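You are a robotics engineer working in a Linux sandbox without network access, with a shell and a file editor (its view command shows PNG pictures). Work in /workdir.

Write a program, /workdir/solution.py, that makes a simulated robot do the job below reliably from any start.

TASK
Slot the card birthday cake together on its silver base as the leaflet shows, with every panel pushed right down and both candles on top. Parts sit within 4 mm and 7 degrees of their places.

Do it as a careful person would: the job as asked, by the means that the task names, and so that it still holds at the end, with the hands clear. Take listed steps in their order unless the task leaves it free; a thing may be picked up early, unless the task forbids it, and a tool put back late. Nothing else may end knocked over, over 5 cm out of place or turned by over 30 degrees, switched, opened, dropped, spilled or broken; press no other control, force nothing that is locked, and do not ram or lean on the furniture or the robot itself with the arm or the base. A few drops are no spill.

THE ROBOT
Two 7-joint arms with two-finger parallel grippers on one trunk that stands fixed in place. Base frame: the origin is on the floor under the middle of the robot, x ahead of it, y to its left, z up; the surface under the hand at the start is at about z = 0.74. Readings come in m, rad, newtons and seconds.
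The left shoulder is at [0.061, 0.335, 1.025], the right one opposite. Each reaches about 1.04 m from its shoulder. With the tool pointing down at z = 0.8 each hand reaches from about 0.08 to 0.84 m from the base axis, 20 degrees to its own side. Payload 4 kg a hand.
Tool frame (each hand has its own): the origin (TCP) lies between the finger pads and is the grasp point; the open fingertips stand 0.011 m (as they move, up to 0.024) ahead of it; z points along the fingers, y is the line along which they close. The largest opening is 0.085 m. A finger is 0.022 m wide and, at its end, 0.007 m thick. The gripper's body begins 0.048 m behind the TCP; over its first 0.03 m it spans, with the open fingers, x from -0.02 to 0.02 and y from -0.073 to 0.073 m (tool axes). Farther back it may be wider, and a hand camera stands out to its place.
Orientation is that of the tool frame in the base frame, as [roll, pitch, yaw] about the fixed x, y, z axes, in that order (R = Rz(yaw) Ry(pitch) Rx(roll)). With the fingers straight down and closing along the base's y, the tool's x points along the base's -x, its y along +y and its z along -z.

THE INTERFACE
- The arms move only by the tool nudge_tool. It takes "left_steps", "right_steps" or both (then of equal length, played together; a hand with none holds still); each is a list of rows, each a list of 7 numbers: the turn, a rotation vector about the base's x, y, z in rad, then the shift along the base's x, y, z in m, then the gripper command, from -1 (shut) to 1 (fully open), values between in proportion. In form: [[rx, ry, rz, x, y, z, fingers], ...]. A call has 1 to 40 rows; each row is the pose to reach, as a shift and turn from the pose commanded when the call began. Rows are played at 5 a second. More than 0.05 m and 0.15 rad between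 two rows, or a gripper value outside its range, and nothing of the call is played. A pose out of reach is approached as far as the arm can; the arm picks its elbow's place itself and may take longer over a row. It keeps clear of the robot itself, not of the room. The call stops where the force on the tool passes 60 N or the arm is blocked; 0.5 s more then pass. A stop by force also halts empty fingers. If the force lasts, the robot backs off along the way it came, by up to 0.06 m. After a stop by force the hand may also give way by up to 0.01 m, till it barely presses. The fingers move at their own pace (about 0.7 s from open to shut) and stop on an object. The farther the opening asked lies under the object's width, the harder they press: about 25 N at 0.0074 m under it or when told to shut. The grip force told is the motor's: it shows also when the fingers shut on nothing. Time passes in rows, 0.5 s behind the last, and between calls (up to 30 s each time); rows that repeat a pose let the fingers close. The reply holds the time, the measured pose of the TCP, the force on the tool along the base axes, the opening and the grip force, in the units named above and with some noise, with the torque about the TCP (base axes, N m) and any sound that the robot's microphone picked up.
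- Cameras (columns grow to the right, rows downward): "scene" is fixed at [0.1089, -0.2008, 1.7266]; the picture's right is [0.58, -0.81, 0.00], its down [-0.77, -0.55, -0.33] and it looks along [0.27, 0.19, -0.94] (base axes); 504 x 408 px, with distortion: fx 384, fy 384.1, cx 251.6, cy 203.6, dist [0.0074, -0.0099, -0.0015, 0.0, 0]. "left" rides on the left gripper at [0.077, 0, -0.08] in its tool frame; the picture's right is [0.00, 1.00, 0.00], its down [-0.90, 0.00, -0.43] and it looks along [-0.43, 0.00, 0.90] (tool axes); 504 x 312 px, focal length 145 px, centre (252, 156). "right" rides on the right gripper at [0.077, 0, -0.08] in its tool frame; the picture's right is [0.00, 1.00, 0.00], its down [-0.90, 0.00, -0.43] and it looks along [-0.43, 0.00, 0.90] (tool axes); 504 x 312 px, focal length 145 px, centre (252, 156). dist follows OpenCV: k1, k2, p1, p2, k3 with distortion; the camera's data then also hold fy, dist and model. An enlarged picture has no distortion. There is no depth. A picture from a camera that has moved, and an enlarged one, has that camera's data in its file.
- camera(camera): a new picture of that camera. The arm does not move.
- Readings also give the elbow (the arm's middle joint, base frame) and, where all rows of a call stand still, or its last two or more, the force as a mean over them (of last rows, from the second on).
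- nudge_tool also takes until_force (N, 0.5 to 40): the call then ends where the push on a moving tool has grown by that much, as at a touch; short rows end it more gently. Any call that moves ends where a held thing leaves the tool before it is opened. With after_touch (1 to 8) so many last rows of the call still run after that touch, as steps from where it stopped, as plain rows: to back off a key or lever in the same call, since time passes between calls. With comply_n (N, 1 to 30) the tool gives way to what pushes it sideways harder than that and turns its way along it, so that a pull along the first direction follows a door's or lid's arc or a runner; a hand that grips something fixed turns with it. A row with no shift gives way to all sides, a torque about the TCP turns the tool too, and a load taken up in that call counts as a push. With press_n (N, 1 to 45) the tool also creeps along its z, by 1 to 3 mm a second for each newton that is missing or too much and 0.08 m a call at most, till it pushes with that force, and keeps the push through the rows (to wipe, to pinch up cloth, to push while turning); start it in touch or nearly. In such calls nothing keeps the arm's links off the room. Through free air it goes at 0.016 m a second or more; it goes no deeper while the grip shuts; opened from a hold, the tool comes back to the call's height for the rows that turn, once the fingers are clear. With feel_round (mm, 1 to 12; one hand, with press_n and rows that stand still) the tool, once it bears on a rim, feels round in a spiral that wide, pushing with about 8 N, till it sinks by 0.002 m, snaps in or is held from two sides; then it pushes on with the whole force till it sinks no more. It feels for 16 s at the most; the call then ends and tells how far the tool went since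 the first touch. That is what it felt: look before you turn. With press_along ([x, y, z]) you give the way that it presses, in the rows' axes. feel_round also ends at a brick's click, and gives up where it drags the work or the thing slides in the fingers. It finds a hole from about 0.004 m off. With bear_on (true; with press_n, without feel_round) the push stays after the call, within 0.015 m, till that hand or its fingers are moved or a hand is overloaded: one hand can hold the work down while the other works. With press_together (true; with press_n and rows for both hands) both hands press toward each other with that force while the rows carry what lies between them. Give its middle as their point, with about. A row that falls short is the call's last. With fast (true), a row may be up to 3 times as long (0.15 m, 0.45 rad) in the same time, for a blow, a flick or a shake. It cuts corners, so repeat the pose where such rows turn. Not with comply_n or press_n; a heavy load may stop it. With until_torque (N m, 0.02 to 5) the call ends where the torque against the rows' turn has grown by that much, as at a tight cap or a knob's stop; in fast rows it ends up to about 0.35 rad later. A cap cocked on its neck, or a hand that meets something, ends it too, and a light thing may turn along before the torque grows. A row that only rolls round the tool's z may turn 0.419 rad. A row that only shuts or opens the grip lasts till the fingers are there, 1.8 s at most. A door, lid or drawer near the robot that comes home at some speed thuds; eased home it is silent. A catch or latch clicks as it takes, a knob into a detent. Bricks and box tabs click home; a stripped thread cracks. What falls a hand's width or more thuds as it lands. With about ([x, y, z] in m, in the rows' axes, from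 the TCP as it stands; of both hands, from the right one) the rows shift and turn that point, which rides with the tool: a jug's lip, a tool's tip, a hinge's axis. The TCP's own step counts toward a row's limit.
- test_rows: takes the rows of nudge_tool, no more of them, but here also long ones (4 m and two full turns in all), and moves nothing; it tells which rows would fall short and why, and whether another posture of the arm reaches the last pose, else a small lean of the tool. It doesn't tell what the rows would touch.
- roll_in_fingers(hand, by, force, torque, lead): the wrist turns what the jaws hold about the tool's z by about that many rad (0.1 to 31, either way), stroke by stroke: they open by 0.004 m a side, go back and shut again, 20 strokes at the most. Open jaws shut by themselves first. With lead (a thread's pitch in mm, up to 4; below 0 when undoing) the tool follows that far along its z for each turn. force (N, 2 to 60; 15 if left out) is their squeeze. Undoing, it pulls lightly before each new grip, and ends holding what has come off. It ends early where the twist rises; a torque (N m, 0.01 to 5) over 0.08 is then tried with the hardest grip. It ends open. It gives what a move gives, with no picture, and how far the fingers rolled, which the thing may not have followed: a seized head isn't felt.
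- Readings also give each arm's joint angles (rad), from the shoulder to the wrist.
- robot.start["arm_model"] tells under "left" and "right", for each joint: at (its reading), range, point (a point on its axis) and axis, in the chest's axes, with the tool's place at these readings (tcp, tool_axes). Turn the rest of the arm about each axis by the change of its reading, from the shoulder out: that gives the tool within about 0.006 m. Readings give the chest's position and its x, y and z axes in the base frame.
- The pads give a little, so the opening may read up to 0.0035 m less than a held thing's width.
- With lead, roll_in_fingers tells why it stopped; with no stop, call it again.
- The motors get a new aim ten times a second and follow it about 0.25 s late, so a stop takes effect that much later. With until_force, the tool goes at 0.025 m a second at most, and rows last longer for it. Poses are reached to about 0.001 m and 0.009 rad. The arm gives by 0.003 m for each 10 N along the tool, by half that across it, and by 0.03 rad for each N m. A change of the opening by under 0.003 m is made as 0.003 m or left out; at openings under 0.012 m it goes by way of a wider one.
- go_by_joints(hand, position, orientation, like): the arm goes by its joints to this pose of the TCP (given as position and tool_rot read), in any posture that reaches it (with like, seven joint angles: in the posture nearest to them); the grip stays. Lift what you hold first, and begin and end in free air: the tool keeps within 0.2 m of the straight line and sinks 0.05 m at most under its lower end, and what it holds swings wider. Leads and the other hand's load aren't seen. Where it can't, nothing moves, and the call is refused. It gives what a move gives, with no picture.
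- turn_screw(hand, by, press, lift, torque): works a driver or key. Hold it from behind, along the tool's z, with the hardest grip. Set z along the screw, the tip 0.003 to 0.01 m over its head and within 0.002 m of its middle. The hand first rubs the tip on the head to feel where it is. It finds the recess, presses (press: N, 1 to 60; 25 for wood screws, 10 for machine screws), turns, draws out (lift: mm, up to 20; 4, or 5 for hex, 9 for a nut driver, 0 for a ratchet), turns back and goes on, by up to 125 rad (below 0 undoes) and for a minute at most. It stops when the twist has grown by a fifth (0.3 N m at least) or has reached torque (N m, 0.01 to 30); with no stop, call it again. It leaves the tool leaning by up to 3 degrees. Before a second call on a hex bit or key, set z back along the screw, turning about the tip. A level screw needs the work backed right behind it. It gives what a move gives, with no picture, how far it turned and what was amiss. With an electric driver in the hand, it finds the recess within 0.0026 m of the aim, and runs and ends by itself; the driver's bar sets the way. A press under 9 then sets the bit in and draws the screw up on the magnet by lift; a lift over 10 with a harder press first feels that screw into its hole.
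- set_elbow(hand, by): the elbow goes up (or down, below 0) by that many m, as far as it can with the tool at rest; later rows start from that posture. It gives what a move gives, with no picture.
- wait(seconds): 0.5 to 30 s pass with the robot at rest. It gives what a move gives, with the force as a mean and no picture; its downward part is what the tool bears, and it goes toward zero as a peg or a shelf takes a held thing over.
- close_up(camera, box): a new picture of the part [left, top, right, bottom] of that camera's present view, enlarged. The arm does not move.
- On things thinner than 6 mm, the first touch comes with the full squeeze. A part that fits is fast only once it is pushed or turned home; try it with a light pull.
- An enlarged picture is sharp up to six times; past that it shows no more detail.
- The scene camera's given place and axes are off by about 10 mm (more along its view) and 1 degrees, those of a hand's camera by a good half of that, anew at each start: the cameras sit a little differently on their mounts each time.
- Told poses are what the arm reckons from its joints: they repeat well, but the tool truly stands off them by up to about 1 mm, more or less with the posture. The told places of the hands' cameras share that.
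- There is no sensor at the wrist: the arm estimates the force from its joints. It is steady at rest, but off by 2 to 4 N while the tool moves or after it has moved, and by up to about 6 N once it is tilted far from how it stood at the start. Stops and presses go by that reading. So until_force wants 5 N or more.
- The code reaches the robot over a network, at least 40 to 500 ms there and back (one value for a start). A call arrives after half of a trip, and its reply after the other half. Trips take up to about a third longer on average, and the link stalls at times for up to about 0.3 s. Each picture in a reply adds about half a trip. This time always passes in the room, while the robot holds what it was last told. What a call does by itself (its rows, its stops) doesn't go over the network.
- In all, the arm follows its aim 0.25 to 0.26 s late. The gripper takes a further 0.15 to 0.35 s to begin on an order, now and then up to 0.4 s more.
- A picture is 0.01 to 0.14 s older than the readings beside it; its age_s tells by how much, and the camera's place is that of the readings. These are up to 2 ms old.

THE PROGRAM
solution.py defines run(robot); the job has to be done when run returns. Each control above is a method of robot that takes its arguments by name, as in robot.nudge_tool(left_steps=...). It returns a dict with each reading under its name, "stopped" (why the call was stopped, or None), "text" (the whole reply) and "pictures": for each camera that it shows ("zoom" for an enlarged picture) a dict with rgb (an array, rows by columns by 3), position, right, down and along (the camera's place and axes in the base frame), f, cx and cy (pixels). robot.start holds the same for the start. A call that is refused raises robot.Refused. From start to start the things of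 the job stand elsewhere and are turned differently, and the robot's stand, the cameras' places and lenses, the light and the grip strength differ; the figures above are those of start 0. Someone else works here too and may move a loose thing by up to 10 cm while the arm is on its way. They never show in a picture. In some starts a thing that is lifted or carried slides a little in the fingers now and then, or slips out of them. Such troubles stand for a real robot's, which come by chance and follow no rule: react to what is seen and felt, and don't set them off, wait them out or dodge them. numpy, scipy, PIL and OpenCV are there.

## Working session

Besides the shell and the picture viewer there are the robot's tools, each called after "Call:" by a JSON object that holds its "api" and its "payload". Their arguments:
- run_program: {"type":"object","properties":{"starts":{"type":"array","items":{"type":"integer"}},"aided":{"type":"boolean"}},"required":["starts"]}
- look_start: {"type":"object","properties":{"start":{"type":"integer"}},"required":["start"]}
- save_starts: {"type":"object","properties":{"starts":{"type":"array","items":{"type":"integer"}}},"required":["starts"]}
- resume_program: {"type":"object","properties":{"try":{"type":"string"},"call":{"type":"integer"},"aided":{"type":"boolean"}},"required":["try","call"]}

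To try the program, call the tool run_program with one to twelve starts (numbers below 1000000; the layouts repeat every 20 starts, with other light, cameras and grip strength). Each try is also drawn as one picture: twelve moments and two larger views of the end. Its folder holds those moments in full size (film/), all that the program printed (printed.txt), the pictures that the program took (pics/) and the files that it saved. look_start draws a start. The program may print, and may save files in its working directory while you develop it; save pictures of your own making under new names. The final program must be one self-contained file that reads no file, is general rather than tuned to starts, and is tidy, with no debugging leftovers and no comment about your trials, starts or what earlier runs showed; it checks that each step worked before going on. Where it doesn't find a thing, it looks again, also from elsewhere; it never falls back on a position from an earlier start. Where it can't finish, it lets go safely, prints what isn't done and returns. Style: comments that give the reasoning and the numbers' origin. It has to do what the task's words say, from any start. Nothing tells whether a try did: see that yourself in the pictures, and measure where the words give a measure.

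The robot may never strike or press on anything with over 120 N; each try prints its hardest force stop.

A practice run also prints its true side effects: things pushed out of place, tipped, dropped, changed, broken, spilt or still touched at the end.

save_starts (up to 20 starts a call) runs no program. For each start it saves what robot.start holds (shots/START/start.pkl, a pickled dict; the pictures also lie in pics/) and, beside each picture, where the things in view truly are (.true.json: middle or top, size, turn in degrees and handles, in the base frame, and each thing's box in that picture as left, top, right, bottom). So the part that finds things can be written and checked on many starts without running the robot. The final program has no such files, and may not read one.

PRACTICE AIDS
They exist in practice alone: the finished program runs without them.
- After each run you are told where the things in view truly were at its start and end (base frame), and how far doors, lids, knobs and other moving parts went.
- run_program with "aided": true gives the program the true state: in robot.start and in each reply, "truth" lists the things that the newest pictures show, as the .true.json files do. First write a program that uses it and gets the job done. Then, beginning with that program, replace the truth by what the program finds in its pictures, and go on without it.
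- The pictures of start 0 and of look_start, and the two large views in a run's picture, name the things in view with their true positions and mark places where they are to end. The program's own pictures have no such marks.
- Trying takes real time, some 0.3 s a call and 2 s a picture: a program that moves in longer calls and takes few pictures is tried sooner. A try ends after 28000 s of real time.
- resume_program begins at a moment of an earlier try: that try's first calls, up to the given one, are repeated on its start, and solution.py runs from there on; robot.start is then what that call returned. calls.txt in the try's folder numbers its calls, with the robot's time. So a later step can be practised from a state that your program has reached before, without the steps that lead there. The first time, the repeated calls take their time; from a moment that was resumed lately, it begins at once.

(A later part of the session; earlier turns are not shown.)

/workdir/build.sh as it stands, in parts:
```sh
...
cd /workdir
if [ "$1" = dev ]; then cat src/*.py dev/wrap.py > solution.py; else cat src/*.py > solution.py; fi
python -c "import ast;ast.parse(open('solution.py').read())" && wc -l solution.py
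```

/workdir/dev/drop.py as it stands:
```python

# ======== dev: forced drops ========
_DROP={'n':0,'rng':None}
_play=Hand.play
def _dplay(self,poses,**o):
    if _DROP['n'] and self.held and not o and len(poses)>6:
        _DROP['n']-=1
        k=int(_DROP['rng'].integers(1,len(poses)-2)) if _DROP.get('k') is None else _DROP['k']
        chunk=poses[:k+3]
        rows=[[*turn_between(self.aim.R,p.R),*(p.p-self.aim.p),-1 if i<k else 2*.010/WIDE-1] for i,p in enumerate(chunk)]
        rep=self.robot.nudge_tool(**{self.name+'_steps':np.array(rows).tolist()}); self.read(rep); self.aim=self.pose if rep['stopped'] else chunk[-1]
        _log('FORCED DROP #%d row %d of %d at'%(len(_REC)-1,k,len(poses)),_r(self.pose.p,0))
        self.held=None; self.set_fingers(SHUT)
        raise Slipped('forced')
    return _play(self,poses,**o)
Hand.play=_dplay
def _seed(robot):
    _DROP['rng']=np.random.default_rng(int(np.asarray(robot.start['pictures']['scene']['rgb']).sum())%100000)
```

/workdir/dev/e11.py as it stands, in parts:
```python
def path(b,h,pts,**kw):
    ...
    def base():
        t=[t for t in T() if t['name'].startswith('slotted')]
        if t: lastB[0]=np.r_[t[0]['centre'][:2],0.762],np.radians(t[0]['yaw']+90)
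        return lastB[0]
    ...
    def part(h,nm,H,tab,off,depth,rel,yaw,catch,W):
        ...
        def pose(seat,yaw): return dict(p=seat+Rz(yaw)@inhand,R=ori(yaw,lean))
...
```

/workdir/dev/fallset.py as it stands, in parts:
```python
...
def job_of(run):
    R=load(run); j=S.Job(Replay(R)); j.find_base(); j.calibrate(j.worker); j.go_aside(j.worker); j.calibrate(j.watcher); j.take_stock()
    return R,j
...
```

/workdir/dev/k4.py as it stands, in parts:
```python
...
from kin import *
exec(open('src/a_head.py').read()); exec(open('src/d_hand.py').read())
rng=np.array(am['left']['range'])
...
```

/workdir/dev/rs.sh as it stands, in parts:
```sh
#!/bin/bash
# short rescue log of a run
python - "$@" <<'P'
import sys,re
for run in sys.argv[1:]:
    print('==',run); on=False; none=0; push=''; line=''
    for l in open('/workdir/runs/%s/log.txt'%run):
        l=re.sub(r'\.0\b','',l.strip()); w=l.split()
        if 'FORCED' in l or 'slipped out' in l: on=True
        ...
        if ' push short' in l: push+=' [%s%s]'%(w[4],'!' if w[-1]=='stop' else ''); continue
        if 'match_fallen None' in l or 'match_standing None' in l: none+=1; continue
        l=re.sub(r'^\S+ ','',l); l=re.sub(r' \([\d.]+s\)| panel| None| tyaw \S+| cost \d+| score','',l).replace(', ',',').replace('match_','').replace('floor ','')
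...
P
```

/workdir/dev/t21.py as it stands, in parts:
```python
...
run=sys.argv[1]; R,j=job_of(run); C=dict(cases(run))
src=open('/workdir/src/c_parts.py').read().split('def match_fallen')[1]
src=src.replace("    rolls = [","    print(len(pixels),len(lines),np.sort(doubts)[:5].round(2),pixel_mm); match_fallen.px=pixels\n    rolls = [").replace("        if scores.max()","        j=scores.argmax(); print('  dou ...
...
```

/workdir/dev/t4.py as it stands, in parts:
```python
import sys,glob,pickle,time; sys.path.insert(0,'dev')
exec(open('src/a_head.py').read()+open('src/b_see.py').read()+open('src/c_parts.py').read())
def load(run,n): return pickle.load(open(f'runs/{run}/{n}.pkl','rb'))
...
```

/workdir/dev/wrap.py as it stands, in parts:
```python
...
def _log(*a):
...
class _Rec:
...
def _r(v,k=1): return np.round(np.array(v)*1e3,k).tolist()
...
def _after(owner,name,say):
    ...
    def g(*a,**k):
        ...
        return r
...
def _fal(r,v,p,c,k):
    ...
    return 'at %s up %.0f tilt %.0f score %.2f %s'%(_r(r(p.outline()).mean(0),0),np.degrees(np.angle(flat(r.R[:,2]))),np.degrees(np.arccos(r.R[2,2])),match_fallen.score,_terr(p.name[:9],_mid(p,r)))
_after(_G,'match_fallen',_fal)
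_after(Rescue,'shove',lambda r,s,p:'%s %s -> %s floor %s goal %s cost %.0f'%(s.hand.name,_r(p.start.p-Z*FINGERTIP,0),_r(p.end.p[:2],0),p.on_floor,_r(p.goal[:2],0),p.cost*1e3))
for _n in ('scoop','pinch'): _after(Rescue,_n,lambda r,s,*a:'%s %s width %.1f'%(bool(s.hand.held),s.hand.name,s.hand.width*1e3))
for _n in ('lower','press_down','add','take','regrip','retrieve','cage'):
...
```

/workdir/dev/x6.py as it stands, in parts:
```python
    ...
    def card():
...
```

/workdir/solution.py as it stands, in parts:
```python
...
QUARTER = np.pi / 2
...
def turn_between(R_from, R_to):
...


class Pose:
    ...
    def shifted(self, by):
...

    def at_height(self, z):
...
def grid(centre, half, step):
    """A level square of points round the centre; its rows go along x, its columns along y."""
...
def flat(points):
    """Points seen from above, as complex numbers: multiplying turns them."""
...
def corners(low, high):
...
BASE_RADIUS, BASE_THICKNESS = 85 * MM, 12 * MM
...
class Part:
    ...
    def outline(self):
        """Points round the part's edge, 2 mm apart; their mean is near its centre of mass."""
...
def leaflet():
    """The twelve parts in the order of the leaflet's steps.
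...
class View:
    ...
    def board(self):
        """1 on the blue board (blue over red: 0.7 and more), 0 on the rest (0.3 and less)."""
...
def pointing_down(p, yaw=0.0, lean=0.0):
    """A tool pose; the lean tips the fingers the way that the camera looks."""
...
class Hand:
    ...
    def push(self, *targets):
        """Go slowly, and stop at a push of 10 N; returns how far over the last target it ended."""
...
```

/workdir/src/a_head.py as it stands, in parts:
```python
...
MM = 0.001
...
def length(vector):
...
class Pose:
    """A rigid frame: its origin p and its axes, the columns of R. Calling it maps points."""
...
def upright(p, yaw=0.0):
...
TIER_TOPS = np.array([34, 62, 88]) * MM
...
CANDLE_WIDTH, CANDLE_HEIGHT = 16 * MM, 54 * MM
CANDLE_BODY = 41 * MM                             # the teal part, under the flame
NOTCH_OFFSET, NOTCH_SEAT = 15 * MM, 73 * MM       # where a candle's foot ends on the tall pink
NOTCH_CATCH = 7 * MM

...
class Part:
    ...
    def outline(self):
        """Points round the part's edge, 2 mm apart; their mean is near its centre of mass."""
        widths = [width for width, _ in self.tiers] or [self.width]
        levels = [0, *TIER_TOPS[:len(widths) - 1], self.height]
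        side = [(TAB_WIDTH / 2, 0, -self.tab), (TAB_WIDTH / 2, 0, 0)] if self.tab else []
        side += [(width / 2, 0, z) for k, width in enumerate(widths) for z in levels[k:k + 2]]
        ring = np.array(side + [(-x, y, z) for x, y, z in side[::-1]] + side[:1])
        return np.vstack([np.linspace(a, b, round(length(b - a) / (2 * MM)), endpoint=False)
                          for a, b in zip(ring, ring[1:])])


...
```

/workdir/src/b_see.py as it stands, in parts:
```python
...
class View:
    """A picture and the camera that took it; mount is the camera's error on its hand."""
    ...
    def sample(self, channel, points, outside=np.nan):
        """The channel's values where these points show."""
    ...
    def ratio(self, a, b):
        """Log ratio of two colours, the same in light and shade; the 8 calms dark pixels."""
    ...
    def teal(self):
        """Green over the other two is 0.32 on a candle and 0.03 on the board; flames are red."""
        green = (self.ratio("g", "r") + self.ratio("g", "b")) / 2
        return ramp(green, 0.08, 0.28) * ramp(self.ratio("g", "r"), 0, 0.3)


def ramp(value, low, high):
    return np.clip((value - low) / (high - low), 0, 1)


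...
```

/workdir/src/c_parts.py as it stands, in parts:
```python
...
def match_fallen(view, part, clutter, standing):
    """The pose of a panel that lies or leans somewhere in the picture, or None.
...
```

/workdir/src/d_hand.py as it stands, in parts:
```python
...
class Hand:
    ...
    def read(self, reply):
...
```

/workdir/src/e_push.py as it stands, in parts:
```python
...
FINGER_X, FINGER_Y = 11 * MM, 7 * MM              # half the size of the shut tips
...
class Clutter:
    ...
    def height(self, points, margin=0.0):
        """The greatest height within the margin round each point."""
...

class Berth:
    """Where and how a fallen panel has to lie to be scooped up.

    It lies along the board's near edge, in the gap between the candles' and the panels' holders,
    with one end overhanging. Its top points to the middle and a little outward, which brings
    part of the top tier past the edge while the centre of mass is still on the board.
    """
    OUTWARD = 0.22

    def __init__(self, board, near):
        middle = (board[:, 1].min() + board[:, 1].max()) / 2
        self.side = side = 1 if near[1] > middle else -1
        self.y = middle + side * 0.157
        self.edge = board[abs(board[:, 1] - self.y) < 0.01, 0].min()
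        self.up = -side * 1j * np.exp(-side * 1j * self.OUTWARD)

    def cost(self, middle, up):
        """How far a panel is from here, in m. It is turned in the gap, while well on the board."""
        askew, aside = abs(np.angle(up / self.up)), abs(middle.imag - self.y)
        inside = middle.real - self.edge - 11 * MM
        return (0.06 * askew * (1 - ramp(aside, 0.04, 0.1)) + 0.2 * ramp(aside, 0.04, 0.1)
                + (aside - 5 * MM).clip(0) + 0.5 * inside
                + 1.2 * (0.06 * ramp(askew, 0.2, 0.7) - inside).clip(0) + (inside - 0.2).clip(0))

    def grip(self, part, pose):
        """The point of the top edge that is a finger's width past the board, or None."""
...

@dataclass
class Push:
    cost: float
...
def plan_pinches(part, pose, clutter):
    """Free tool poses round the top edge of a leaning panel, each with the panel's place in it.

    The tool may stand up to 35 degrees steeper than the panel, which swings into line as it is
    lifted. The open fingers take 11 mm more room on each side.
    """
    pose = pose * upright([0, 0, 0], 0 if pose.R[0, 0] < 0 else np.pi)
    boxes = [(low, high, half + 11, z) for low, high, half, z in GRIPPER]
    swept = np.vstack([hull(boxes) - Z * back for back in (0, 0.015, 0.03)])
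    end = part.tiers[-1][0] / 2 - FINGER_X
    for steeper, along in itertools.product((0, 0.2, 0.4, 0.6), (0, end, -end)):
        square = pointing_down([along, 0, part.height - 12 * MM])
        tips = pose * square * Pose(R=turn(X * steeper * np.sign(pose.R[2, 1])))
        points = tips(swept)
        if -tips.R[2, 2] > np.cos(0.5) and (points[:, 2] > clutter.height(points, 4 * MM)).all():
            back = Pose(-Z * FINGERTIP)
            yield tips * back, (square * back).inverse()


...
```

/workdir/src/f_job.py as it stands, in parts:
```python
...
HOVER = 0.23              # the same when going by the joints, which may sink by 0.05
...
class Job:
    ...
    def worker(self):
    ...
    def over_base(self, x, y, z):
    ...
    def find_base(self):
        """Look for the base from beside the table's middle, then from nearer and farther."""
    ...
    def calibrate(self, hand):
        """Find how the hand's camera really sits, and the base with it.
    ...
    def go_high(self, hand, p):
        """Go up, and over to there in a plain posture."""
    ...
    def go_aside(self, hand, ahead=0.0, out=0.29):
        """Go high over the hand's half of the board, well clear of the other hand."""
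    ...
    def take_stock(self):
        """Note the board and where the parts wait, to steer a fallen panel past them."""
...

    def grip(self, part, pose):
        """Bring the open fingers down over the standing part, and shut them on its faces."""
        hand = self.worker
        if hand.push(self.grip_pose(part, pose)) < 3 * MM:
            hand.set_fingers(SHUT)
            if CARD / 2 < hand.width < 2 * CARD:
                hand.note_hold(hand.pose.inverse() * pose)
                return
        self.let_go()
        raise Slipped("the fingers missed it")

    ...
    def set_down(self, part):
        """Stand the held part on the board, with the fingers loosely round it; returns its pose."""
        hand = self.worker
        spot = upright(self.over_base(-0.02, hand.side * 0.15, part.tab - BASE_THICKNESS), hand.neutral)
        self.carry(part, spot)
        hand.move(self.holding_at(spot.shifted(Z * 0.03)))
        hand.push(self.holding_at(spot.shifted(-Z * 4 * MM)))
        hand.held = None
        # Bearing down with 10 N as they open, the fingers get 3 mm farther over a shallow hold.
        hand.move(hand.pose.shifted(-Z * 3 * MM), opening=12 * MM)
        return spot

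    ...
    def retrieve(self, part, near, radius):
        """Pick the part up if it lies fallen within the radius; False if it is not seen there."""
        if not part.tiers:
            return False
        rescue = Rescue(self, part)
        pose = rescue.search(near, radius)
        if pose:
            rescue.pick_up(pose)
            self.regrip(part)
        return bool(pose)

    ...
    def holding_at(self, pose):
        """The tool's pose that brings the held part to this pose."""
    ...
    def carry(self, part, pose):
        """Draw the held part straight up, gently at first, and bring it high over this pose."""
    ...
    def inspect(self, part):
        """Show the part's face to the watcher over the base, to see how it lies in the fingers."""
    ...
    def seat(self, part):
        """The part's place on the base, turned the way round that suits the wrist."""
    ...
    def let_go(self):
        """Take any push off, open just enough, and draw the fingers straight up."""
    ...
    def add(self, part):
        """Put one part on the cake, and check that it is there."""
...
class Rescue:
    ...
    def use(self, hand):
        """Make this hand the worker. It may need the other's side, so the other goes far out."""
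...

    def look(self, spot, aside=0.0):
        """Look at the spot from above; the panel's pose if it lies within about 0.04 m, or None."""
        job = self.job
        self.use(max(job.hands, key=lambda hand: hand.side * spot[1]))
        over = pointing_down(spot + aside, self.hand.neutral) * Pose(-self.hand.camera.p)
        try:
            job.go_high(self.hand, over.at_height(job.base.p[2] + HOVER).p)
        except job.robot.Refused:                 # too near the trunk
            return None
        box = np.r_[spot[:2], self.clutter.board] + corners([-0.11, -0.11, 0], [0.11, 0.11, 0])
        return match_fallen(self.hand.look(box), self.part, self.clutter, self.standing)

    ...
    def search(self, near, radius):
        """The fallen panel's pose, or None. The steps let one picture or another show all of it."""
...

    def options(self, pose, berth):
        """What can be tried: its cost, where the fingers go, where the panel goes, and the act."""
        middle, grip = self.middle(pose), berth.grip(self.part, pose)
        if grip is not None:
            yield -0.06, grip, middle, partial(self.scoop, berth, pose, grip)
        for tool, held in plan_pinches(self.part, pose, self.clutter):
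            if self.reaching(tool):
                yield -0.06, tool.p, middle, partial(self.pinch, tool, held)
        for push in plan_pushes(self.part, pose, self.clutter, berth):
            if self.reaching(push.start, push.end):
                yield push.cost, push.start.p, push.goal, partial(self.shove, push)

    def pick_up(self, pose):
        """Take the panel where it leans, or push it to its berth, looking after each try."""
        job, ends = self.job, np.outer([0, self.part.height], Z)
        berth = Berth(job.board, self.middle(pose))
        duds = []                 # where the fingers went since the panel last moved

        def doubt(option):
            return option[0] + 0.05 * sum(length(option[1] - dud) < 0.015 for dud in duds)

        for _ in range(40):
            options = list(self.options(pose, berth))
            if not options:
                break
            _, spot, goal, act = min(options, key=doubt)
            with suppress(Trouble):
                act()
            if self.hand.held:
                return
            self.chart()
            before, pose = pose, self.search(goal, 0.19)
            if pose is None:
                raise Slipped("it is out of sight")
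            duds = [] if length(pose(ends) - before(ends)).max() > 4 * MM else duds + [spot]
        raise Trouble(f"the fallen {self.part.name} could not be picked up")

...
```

View /workdir/view/a.png

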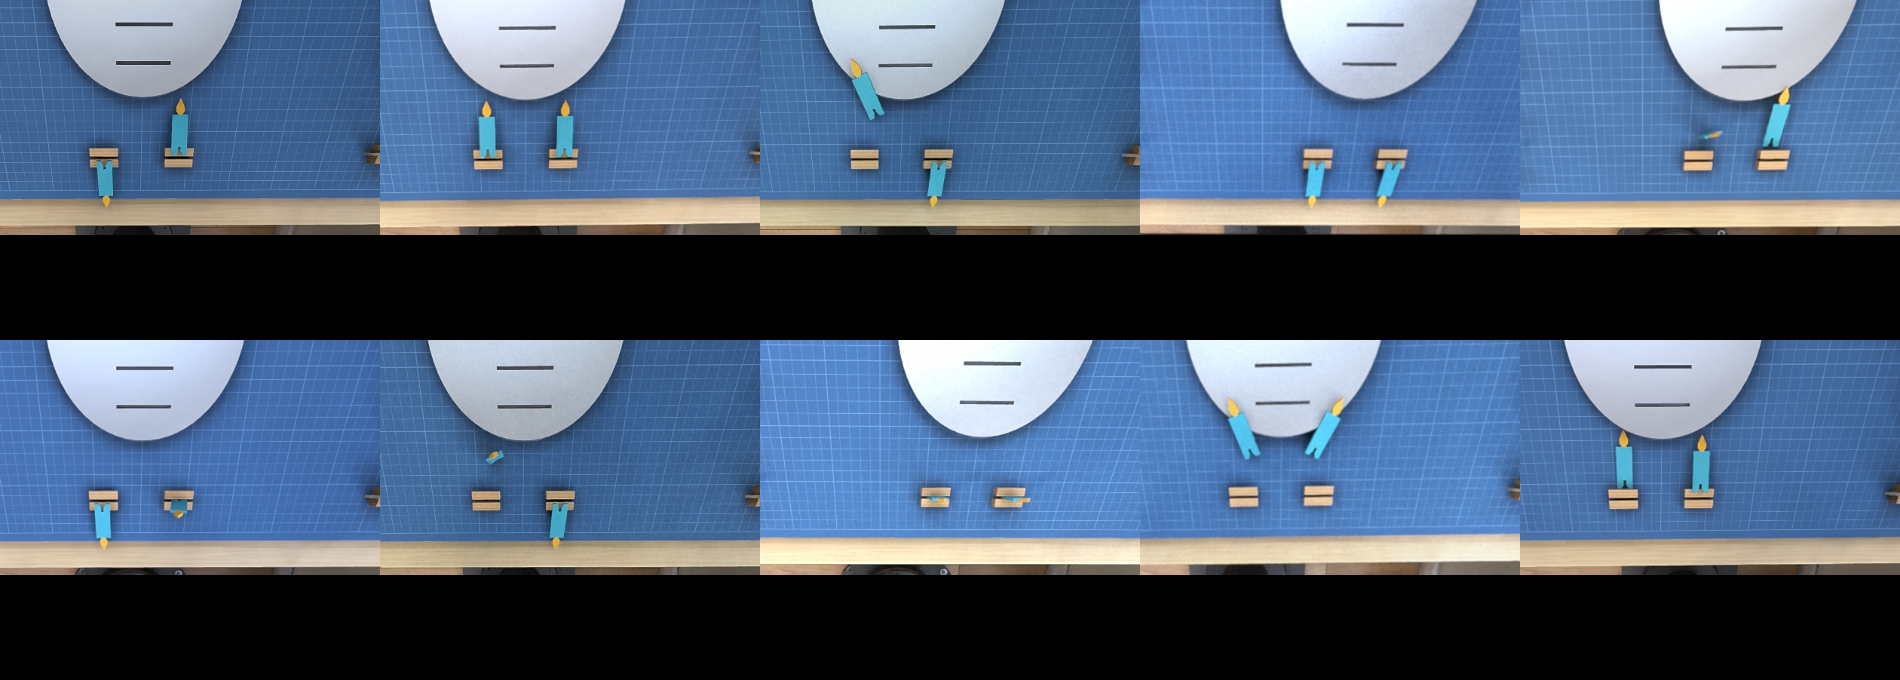

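```bash
cd /workdir && python - <<'E'
def edit(p,*pairs):
    s=open(p).read()
    for a,b in pairs:
        assert s.count(a)==1,(p,a,s.count(a)); s=s.replace(a,b)
    open(p,'w').write(s)
edit('src/a_head.py',
("""CANDLE_BODY = 41 * MM                             # the teal part, under the flame
""","""CANDLE_BODY = 41 * MM                             # the teal part, under the flame
FLAME_WIDTH, FLAME_MIDDLE = 7 * MM, 46 * MM
"""),
("""        widths = [width for width, _ in self.tiers] or [self.width]
        levels = [0, *TIER_TOPS[:len(widths) - 1], self.height]
""","""        widths = [width for width, _ in self.tiers] or [self.width, FLAME_WIDTH]
        levels = [0, *TIER_TOPS] if self.tiers else [0, CANDLE_BODY, self.height]
"""))
edit('src/b_see.py',
("""        return ramp(green, 0.08, 0.28) * ramp(self.ratio("g", "r"), 0, 0.3)
""","""        return ramp(green, 0.08, 0.28) * ramp(self.ratio("g", "r"), 0, 0.3)

    def flame(self):
        \"\"\"Green over blue is about 1 on a candle's flame, and 0.3 on wood and cream card.\"\"\"
        return ramp(self.ratio("g", "b"), 0.45, 0.75)
"""))
s=open('src/c_parts.py').read().rstrip('\n')+'''


def locate_patches(views, colour):
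    """Where patches of this colour may be: the points where their rays from two views meet."""
    def rays(view):
        labels, _ = ndimage.label(colour(view) > 0.5)
        large = 1 + np.flatnonzero(np.bincount(labels.ravel())[1:] > 10)
        pixels = np.reshape(ndimage.center_of_mass(labels > 0, labels, large), (-1, 2))[:, ::-1]
        return view.rays(pixels) @ view.camera.R.T

    eyes = np.array([view.camera.p for view in views])
    for first, second in itertools.product(*map(rays, views)):
        reaches = np.linalg.lstsq(np.c_[first, -second], eyes[1] - eyes[0], rcond=None)[0]
        ends = eyes + reaches[:, None] * [first, second]
        if length(ends[1] - ends[0]) < 4 * MM:
            yield ends.mean(axis=0)


def match_fallen_candle(views, standing):
    """The pose of a candle that is not one of the standing ones, from two pictures, or None.

    The middles of its flame and its body, 25 mm apart, give its axis. It is rolled round that
    till teal shows inside its long sides and not outside them.
    """
    known = [pose(Z * FLAME_MIDDLE) for part, pose in standing if not part.tiers]
    sides = np.array([[x, 0, z] for x in (-1, 1) for z in np.linspace(0.3, 0.9, 8)])
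    inside, outside = (sides * [CANDLE_WIDTH / 2 + by, 0, CANDLE_BODY] for by in (-2 * MM, 2 * MM))
    best, best_score = None, 0.5
    for flame, body in itertools.product(*(locate_patches(views, colour) for colour in (View.flame, View.teal))):
        apart = length(flame - body)
        if abs(apart - 25 * MM) > 7 * MM or (length(known - flame) < 12 * MM).any():
            continue
        axis = Pose(flame, Rotation.align_vectors([flame - body], [Z])[0].as_matrix())
        poses = [axis * upright(-Z * FLAME_MIDDLE, roll) for roll in np.radians(np.arange(0, 180, 3))]
        points = np.array([[pose(inside), pose(outside)] for pose in poses])
        teal = np.mean([view.sample(view.teal(), points, outside=0) for view in views], axis=(0, 3))
        scores = ndimage.gaussian_filter1d(teal[:, 0] - teal[:, 1], 4, mode="wrap")
        if scores.max() > best_score:
            best, best_score = poses[scores.argmax()], scores.max()
            match_fallen.score = best_score
    return best


'''
open('src/c_parts.py','w').write(s)
E
cat > dev/t32.py <<'E'
import sys; sys.path.insert(0,'/workdir/dev')
from fallset import *
from sol import *
for d in sorted(glob.glob('runs/054*')):
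    run=d[5:]; R,j=job_of(run); n=0
    for l in open(d+'/log.txt'):
        if 'LANDED' not in l: continue
        i=int(re.search(r'#(\d+)',l).group(1)); hand=[h for h in j.hands if h.name==R[i][1]['camera']][0]
        views=[View(pic(R,k),hand.mount) for k in (i-2,i)]
        standing=list(j.stands.items()); T=[t for t in R[i][2]['truth'] if 'candle' in t['name']]
        out=[]
        for _ in range(2):
            t0=time.time(); r=match_fallen_candle(views,standing)
            if not r: break
            c=r(Z*.027); t=min(T,key=lambda t:length(t['centre']-c)); standing.append((j.parts[10],r))
            out.append('err %s tilt %.0f/%s yaw %.0f/%s roll %.0f sc %.2f'%(((c-t['centre'])*1e3).round(1),np.degrees(np.arccos(r.R[2,2])),t['tilt'],np.degrees(r.yaw)%180,t['yaw']%180,np.degrees(np.arcsin(r.R[2,0])),match_fallen.score))
        print(run[9:],i,[t['tilt'] for t in T],' | '.join(out))
E
python dev/t32.py
```

```text
62 48 [106, 0] err [ 1.  -0.8 -0.2] tilt 104/106 yaw 90/90.0 roll 0 sc 0.84
62 66 [106, 102] err [-0.8  0.1 -0.6] tilt 107/106 yaw 93/90.0 roll 12 sc 0.91 | err [-2.2 -0.2  0.2] tilt 101/102 yaw 90/90.0 roll -0 sc 0.87
63 48 [102, 0] err [-3.1  0.5  0.5] tilt 100/102 yaw 90/90.0 roll -0 sc 0.89
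63 66 [102, 103] err [-0.9  0.8  1.3] tilt 103/102 yaw 88/90.0 roll 11 sc 0.91 | err [-0.4  1.2  1.2] tilt 101/103 yaw 90/90.0 roll 0 sc 0.87
64 48 [71, 0] err [-1.3 -1.4 -1.2] tilt 70/71 yaw 115/111.0 roll -6 sc 0.93
64 66 [71, 106] err [-0.7 -1.6  0.4] tilt 70/71 yaw 118/111.0 roll 2 sc 0.96 | err [-0.3 -0.4  1.8] tilt 105/106 yaw 89/90.0 roll -3 sc 0.78
65 58 [0, 106] err [-0.4  1.2  1.7] tilt 105/106 yaw 90/90.0 roll 0 sc 0.83
65 76 [106, 106] err [-1.5  0.8 -0.1] tilt 106/106 yaw 86/90.0 roll -14 sc 0.82 | err [-0.3  0.8 -0.4] tilt 104/106 yaw 90/90.0 roll 0 sc 0.78
67 48 [0, 77] err [-0.4 -0.2  1.7] tilt 76/77 yaw 89/89.0 roll 1 sc 0.89
67 66 [0, 77] err [0.5 0.1 0.9] tilt 77/77 yaw 87/89.0 roll -11 sc 0.89
68 48 [106, 0] err [-0.3  0.8  2. ] tilt 105/106 yaw 90/90.0 roll -0 sc 0.84
68 66 [106, 15] err [0.3 0.8 0. ] tilt 105/106 yaw 93/90.0 roll 12 sc 0.90 | err [ 0.7 -0.6 -2. ] tilt 15/15 yaw 80/88.0 roll -9 sc 0.77
69 48 [0, 0] 
69 66 [0, 106] err [1.2 0.6 0.8] tilt 104/106 yaw 91/90.0 roll 3 sc 0.79 | err [-0.2  0.5 -0.7] tilt 1/0 yaw 129/117.0 roll 0 sc 0.79
70 48 [0, 0] 
70 66 [0, 0] 
71 48 [72, 0] err [-0.7 -1.5 -0.9] tilt 70/72 yaw 111/107.0 roll -4 sc 0.90
71 66 [72, 74] err [-2.5 -1.1  0.2] tilt 70/72 yaw 114/107.0 roll 5 sc 0.93 | err [-2.1 -1.5  0.6] tilt 74/74 yaw 64/68.0 roll 3 sc 0.84
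72 48 [90, 0] err [-1.6 -1.2  2.1] tilt 89/90 yaw 90/90.0 roll 0 sc 0.90
72 66 [90, 101] err [-1.4 -1.4  0.4] tilt 91/90 yaw 89/90.0 roll 9 sc 0.95 | err [-1.2 -1.6  0.2] tilt 99/101 yaw 90/90.0 roll 0 sc 0.89
```

```bash
cd /workdir && cat > dev/ed.py <<'E'
def edit(p,*pairs):
    s=open('/workdir/'+p).read()
    for a,b in pairs:
        assert s.count(a)==1,(p,a,s.count(a)); s=s.replace(a,b)
    open('/workdir/'+p,'w').write(s)
E
PYTHONPATH=dev python - <<'E'
from ed import edit
s=open('src/e_push.py').read()
a=s.index("class Berth:"); b=s.index("    def cost(self, middle, up):")
s=s[:a]+'''class Berth:
    """Where and how a fallen part has to lie to be scooped up.

    It lies at the board's near edge, in the gap between the candles' and the panels' holders. A
    panel's top points to the middle and a little outward, which brings one end of the top tier
    past the edge while the centre of mass is still on the board. The narrow candle has to point
    well outward for that.
    """
    OUTWARD, CANDLE_OUTWARD = 0.22, 1.1

    def __init__(self, board, part, near):
        middle = (board[:, 1].min() + board[:, 1].max()) / 2
        self.part, self.side = part, 1 if near[1] > middle else -1
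        self.y = middle + self.side * 0.157
        self.edge = board[abs(board[:, 1] - self.y) < 0.01, 0].min()
        self.up = np.exp(-1j * self.side * (QUARTER + (self.OUTWARD if part.tiers else self.CANDLE_OUTWARD)))

'''+s[b:]
a=s.index("    def grip(self, part, pose):"); b=s.index("@dataclass\nclass Push")
s=s[:a]+'''    def grip(self, pose):
        """Where the middle of the fingers, running 7 mm beside the board, meets the top; or None."""
        part, lane = self.part, self.edge - FINGER_X - 7 * MM
        top, along = pose(Z * part.height), pose.R[:, 0]
        if abs(np.angle(flat(pose.R[:, 2]) / self.up)) > 0.25 \\
                or abs(pose(part.outline())[:, 1].mean() - self.y) > 0.03:
            return None
        if not part.tiers:                        # the pads have to cover most of the flame
            return np.r_[lane, pose(Z * FLAME_MIDDLE)[1:]] if top[0] < lane + 4 * MM else None
        offset = (lane - top[0]) / along[0]
        return top + along * offset if abs(offset) < part.tiers[-1][0] / 2 - 3 * MM else None


'''+s[b:]
open('src/e_push.py','w').write(s)
edit('src/e_push.py',
("""    end = part.tiers[-1][0] / 2 - FINGER_X
    for steeper, along in itertools.product((0, 0.2, 0.4, 0.6), (0, end, -end)):
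        square = pointing_down([along, 0, part.height - 12 * MM])
""","""    ends = [side * (width / 2 - FINGER_X) for width, _ in part.tiers[-1:] for side in (1, -1)]
    for steeper, along in itertools.product((0, 0.2, 0.4, 0.6), [0, *ends]):
        square = pointing_down([along, 0, part.height - 0.8 * part.grip_depth])
"""))
s=open('src/f_job.py').read()
a=s.index("    def look(self, spot, aside=0.0):"); b=s.index("    def options(self, pose, berth):")
s=s[:a]+'''    def view(self, spot, aside):
        """A picture of what lies round the spot, taken from above and so far aside; or None."""
        job = self.job
        self.use(max(job.hands, key=lambda hand: hand.side * spot[1]))
        over = pointing_down(spot + aside, self.hand.neutral) * Pose(-self.hand.camera.p)
        try:
            job.go_high(self.hand, over.at_height(job.base.p[2] + HOVER).p)
        except job.robot.Refused:                 # too near the trunk
            return None
        box = np.r_[spot[:2], self.clutter.board] + corners([-0.11, -0.11, 0], [0.11, 0.11, 0])
        return self.hand.look(box)

    def see_candle(self, spot):
        views = [self.view(spot, Y * aside) for aside in (-0.07, 0.07)]
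        return match_fallen_candle(views, self.standing) if all(views) else None

    def see_panel(self, spot, aside=0.0):
        view = self.view(spot, aside)
        return view and match_fallen(view, self.part, self.clutter, self.standing)

    def see_low_panel(self, spot):
        """The pose on which two looks from different sides agree, or None.

        A single row of dots also matches stretches of other panels, but not alike from two sides.
        """
        pose = self.see_panel(spot)
        if pose is None:
            return None
        middle, across = self.middle(pose), np.cross(Z, pose.R[:, 0])
        for aside in (0.09, -0.09, 0, 0.17, -0.17):
            if abs((spot - middle) @ across - aside) > 0.05:
                again = self.see_panel(middle, aside * across)
                if again and length(self.middle(again) - middle) < 8 * MM \\
                        and again.R[:, 2] @ pose.R[:, 2] > np.cos(0.4):
                    return again
        return None

    def search(self, near, radius):
        """The fallen part's pose, or None. The steps let one picture or another show all of it."""
        see = {0: self.see_candle, 1: self.see_low_panel}.get(len(self.part.tiers), self.see_panel)
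        spots = near + grid([0, 0, 0], radius, 0.06).reshape(-1, 3) * [1, 1.5, 1]
        spots = spots[(length(spots - near) < radius) & (self.clutter.height(spots, 0.02) >= self.clutter.board)]
        return next(filter(None, map(see, sorted(spots, key=lambda spot: length(spot - near)))), None)

'''+s[b:]
open('src/f_job.py','w').write(s)
edit('src/f_job.py',
("berth.grip(self.part, pose)","berth.grip(pose)"),
("Berth(job.board, self.middle(pose))","Berth(job.board, self.part, self.middle(pose))"),
("""        if not part.tiers:
            return False
        rescue = Rescue""","""        rescue = Rescue"""),
("""        spot = upright(self.over_base(-0.02, hand.side * 0.15, part.tab - BASE_THICKNESS), hand.neutral)
""","""        # A scooped candle lies far askew in the fingers: the tool then leans away from the cake.
        spot = upright(self.over_base(-0.02, hand.side * 0.15, part.tab - BASE_THICKNESS),
                       hand.neutral if part.tiers else hand.side * QUARTER)
"""))
edit('dev/wrap.py',("_after(_G,'match_fallen',_fal)\n","_after(_G,'match_fallen',_fal)\n_after(_G,'match_fallen_candle',lambda r,v,k:_fal(r,v,leaflet()[-1],0,0))\n"))
edit('dev/rs.sh',("'match_fallen None' in l","'match_fallen None' in l or 'candle None' in l and 'match' in l"))
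E
cat > dev/x13.py <<'E'
# candles only: drop, rescue, check the hold, again
def _dput(job,part):
    rng=_DROP['rng']
    if _DROP['left']:
        _DROP['left']-=1; _DROP['n']=1; _DROP['k']=int(rng.choice([1,1,2,2,3,4,5,6,7]))
        job.carry(part,job.seat(part))
    job.inspect(part); _log('HOLD',_r(job.worker.held.p),np.degrees(turn_between(np.diag([-1,1,-1]),job.worker.held.R)).round())
    raise KeyboardInterrupt
Job.put_in=_dput
def _ddo(job):
    job.find_base(); job.calibrate(job.worker); job.go_aside(job.worker); job.calibrate(job.watcher); job.take_stock()
    job.todo=job.parts[10:]+job.parts[:10]
    if _DROP['rng'].random()<.5: job.hands.reverse()
    for n in range(2):
        part=job.todo[0]; _DROP['left']=1
        try: job.add(part)
        except KeyboardInterrupt: _log('#0 add candle')
        # park it far away
        hand=job.worker; spot=upright(job.over_base(.1,hand.side*.19,-BASE_THICKNESS),hand.neutral)
        job.carry(part,spot); hand.push(job.holding_at(spot.shifted(Z*.002))); job.let_go(); job.go_aside(hand)
        _PARKED.append((part,spot)); job.todo=job.todo[1:]+[part]
    job.todo=[]
_PARKED=[]
_survey=survey
def survey(view,base,part): return [g for g in _survey(view,base,part) if part.tiers or all(length(g.p-s.p)>.07 for _,s in _PARKED)]
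_mfc=match_fallen_candle
def match_fallen_candle(views,standing):
    r=_mfc(views,standing+_PARKED)
    if r and any(length(r.p-s.p)<.03 for _,s in _PARKED): r=_mfc(views,standing+_PARKED+[(_PARKED[0][0],r)])
    return r
Job.do=_ddo
_run2=run
def run(robot):
    _seed(robot); _run2(robot)
E
cat src/*.py dev/wrap.py dev/drop.py dev/x13.py > solution.py; python -c "import ast;ast.parse(open('solution.py').read())"
```

```text
(no output)
```

Call:
{"api": "run_program", "payload": {"starts": [62,64,67,71], "aided": true}}

```text
start 62: the program ran to its end; ended at 891 s after 401 calls; force stops 0; side effects: cake candle1 is still touched; pressed on wallx- with the arm or base; picture: runs/055_start62/film.png
truly, at the start (base frame, m): low pink card panel middle [0.328, 0.305, 0.771], turned -90.0 degrees; medium pink card panel middle [0.497, 0.305, 0.785], turned -90.0 degrees; tall pink card panel middle [0.553, 0.305, 0.798], turned -90.0 degrees; medium pink card panel middle [0.441, 0.305, 0.785], turned -90.0 degrees; low pink card panel middle [0.384, 0.305, 0.771], turned -90.0 degrees; low cream card panel middle [0.384, -0.275, 0.767], turned -90.0 degrees; medium cream card panel middle [0.44, -0.275, 0.781], turned -90.0 degrees; tall cream card panel middle [0.552, -0.275, 0.794], turned -90.0 degrees; medium cream card panel middle [0.496, -0.275, 0.781], turned -90.0 degrees; low cream card panel middle [0.328, -0.275, 0.767], turned -90.0 degrees; card candle middle [0.325, 0.055, 0.777], turned -90.0 degrees; card candle middle [0.325, -0.025, 0.777], turned -90.0 degrees; birthday cake leaflet middle [0.751, -0.096, 0.873], turned -83.0 degrees; slotted silver base middle [0.465, 0.015, 0.756], turned -90.0 degrees; blue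 project board middle [0.44, 0.015, 0.751], turned -90.0 degrees
truly, at the end (base frame, m): low pink card panel middle [0.328, 0.305, 0.771], turned -90.0 degrees; medium pink card panel middle [0.496, 0.305, 0.785], turned -90.0 degrees; tall pink card panel middle [0.552, 0.305, 0.798], turned -90.0 degrees; medium pink card panel middle [0.44, 0.305, 0.785], turned -90.0 degrees; low pink card panel middle [0.384, 0.305, 0.771], turned -90.0 degrees; low cream card panel middle [0.384, -0.275, 0.767], turned -90.0 degrees; medium cream card panel middle [0.44, -0.275, 0.781], turned -90.0 degrees; tall cream card panel middle [0.552, -0.275, 0.794], turned -90.0 degrees; medium cream card panel middle [0.496, -0.275, 0.781], turned -90.0 degrees; low cream card panel middle [0.328, -0.275, 0.767], turned -90.0 degrees; card candle middle [0.566, 0.234, 0.751], turned 0.0 degrees; card candle middle [0.435, -0.275, 1.034], turned -167.0 degrees; birthday cake leaflet middle [0.751, -0.096, 0.873], turned -83.0 degrees; slotted silver base middle [0.465, 0.015, 0.756], turned -90.0 degrees; blue project board middle [0.44, 0.015, 0.751], turned -90.0 degrees
The cake is not finished: the right hand did not get there: stopped in row 13 (right hand): the arm was blocked (upper arm on something outside); the commanded pose is now the measured one.
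Not put in: candle, tall pink panel, medium pink panel, medium pink panel, low pink panel, low pink panel, tall cream panel, medium cream panel, medium cream panel, low cream panel, low cream panel, candle

start 64: the program ran to its end; ended at 74 s after 54 calls; force stops 0; side effects: none; picture: runs/055_start64/film.png
truly, at the start (base frame, m): low pink card panel middle [0.278, 0.355, 0.771], turned -90.0 degrees; medium pink card panel middle [0.447, 0.355, 0.785], turned -90.0 degrees; tall pink card panel middle [0.503, 0.355, 0.798], turned -90.0 degrees; medium pink card panel middle [0.391, 0.355, 0.785], turned -90.0 degrees; low pink card panel middle [0.334, 0.355, 0.771], turned -90.0 degrees; low cream card panel middle [0.334, -0.225, 0.767], turned -90.0 degrees; medium cream card panel middle [0.39, -0.225, 0.781], turned -90.0 degrees; tall cream card panel middle [0.502, -0.225, 0.794], turned -90.0 degrees; medium cream card panel middle [0.446, -0.225, 0.781], turned -90.0 degrees; low cream card panel middle [0.278, -0.225, 0.767], turned -90.0 degrees; card candle middle [0.275, 0.105, 0.777], turned -90.0 degrees; card candle middle [0.275, 0.025, 0.777], turned -90.0 degrees; slotted silver base middle [0.415, 0.065, 0.756], turned -90.0 degrees; birthday cake leaflet middle [0.684, 0.133, 0.873], turned -90.0 degrees; blue project board middle [0.39, 0.065, 0.751], turned -90.0 degrees
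truly, at the end (base frame, m): low pink card panel middle [0.278, 0.355, 0.771], turned -90.0 degrees; medium pink card panel middle [0.447, 0.355, 0.785], turned -90.0 degrees; tall pink card panel middle [0.503, 0.355, 0.798], turned -90.0 degrees; medium pink card panel middle [0.391, 0.355, 0.785], turned -90.0 degrees; low pink card panel middle [0.334, 0.355, 0.771], turned -90.0 degrees; low cream card panel middle [0.334, -0.225, 0.767], turned -90.0 degrees; medium cream card panel middle [0.39, -0.225, 0.781], turned -90.0 degrees; tall cream card panel middle [0.502, -0.225, 0.794], turned -90.0 degrees; medium cream card panel middle [0.446, -0.225, 0.781], turned -90.0 degrees; low cream card panel middle [0.278, -0.225, 0.767], turned -90.0 degrees; card candle middle [0.275, 0.105, 0.777], turned -90.0 degrees; card candle middle [0.275, 0.025, 0.777], turned -90.0 degrees; birthday cake leaflet middle [0.684, 0.133, 0.873], turned -90.0 degrees; slotted silver base middle [0.415, 0.065, 0.756], turned -90.0 degrees; blue project board middle [0.39, 0.065, 0.751], turned -90.0 degrees
The cake is not finished: the base is not in view.
Not put in: candle, candle, tall pink panel, medium pink panel, medium pink panel, low pink panel, low pink panel, tall cream panel, medium cream panel, medium cream panel, low cream panel, low cream panel

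start 67: the program ran to its end; ended at 551 s after 245 calls; force stops 0; side effects: cake candle1 is still touched; picture: runs/055_start67/film.png
truly, at the start (base frame, m): low pink card panel middle [0.428, 0.305, 0.771], turned -90.0 degrees; medium pink card panel middle [0.597, 0.305, 0.785], turned -90.0 degrees; tall pink card panel middle [0.653, 0.305, 0.798], turned -90.0 degrees; medium pink card panel middle [0.541, 0.305, 0.785], turned -90.0 degrees; low pink card panel middle [0.484, 0.305, 0.771], turned -90.0 degrees; low cream card panel middle [0.484, -0.275, 0.767], turned -90.0 degrees; medium cream card panel middle [0.54, -0.275, 0.781], turned -90.0 degrees; tall cream card panel middle [0.652, -0.275, 0.794], turned -90.0 degrees; medium cream card panel middle [0.596, -0.275, 0.781], turned -90.0 degrees; low cream card panel middle [0.428, -0.275, 0.767], turned -90.0 degrees; card candle middle [0.425, 0.055, 0.777], turned -90.0 degrees; card candle middle [0.425, -0.025, 0.777], turned -90.0 degrees; slotted silver base middle [0.565, 0.015, 0.756], turned -90.0 degrees; blue project board middle [0.54, 0.015, 0.751], turned -90.0 degrees; birthday cake leaflet middle [0.851, -0.047, 0.873], turned -95.0 degrees
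truly, at the end (base frame, m): low pink card panel middle [0.428, 0.305, 0.771], turned -90.0 degrees; medium pink card panel middle [0.596, 0.305, 0.785], turned -90.0 degrees; tall pink card panel middle [0.652, 0.305, 0.798], turned -90.0 degrees; medium pink card panel middle [0.54, 0.305, 0.785], turned -90.0 degrees; low pink card panel middle [0.484, 0.305, 0.771], turned -90.0 degrees; low cream card panel middle [0.484, -0.275, 0.767], turned -90.0 degrees; medium cream card panel middle [0.54, -0.275, 0.781], turned -90.0 degrees; tall cream card panel middle [0.652, -0.275, 0.794], turned -90.0 degrees; medium cream card panel middle [0.596, -0.275, 0.781], turned -90.0 degrees; low cream card panel middle [0.428, -0.275, 0.767], turned -90.0 degrees; card candle middle [0.425, 0.055, 0.777], turned -90.0 degrees; card candle middle [0.538, -0.274, 1.031], turned -166.0 degrees; slotted silver base middle [0.565, 0.015, 0.756], turned -90.0 degrees; blue project board middle [0.54, 0.015, 0.751], turned -90.0 degrees; birthday cake leaflet middle [0.851, -0.047, 0.873], turned -95.0 degrees
The cake is not finished: the right hand did not get there: stopped in row 15 (right hand): the arm was blocked (upper arm on something outside); the commanded pose is now the measured one.
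Not put in: candle, candle, tall pink panel, medium pink panel, medium pink panel, low pink panel, low pink panel, tall cream panel, medium cream panel, medium cream panel, low cream panel, low cream panel

start 71: the program ran to its end; ended at 428 s after 185 calls; force stops 0; side effects: cake candle1 is still touched; picture: runs/055_start71/film.png
truly, at the start (base frame, m): low pink card panel middle [0.328, 0.205, 0.771], turned -90.0 degrees; medium pink card panel middle [0.497, 0.205, 0.785], turned -90.0 degrees; tall pink card panel middle [0.553, 0.205, 0.798], turned -90.0 degrees; medium pink card panel middle [0.441, 0.205, 0.785], turned -90.0 degrees; low pink card panel middle [0.384, 0.205, 0.771], turned -90.0 degrees; low cream card panel middle [0.384, -0.375, 0.767], turned -90.0 degrees; medium cream card panel middle [0.44, -0.375, 0.781], turned -90.0 degrees; tall cream card panel middle [0.552, -0.375, 0.794], turned -90.0 degrees; medium cream card panel middle [0.496, -0.375, 0.781], turned -90.0 degrees; low cream card panel middle [0.328, -0.375, 0.767], turned -90.0 degrees; card candle middle [0.325, -0.045, 0.777], turned -90.0 degrees; card candle middle [0.325, -0.125, 0.777], turned -90.0 degrees; slotted silver base middle [0.465, -0.085, 0.756], turned -90.0 degrees; blue project board middle [0.44, -0.085, 0.751], turned -90.0 degrees; birthday cake leaflet middle [0.765, -0.023, 0.873], turned -76.0 degrees
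truly, at the end (base frame, m): low pink card panel middle [0.328, 0.205, 0.771], turned -90.0 degrees; medium pink card panel middle [0.496, 0.205, 0.785], turned -90.0 degrees; tall pink card panel middle [0.552, 0.205, 0.798], turned -90.0 degrees; medium pink card panel middle [0.44, 0.205, 0.785], turned -90.0 degrees; low pink card panel middle [0.384, 0.205, 0.771], turned -90.0 degrees; low cream card panel middle [0.384, -0.375, 0.767], turned -90.0 degrees; medium cream card panel middle [0.44, -0.375, 0.781], turned -90.0 degrees; tall cream card panel middle [0.552, -0.375, 0.794], turned -90.0 degrees; medium cream card panel middle [0.496, -0.375, 0.781], turned -90.0 degrees; low cream card panel middle [0.328, -0.375, 0.767], turned -90.0 degrees; card candle middle [0.325, -0.045, 0.777], turned -90.0 degrees; card candle middle [0.436, -0.375, 1.032], turned -177.0 degrees; slotted silver base middle [0.465, -0.085, 0.756], turned -90.0 degrees; blue project board middle [0.44, -0.085, 0.751], turned -90.0 degrees; birthday cake leaflet middle [0.765, -0.023, 0.873], turned -76.0 degrees
The cake is not finished: the right hand did not get there: stopped in row 14 (right hand): the arm was blocked (upper arm on something outside); the commanded pose is now the measured one.
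Not put in: candle, candle, tall pink panel, medium pink panel, medium pink panel, low pink panel, low pink panel, tall cream panel, medium cream panel, medium cream panel, low cream panel, low cream panel
```

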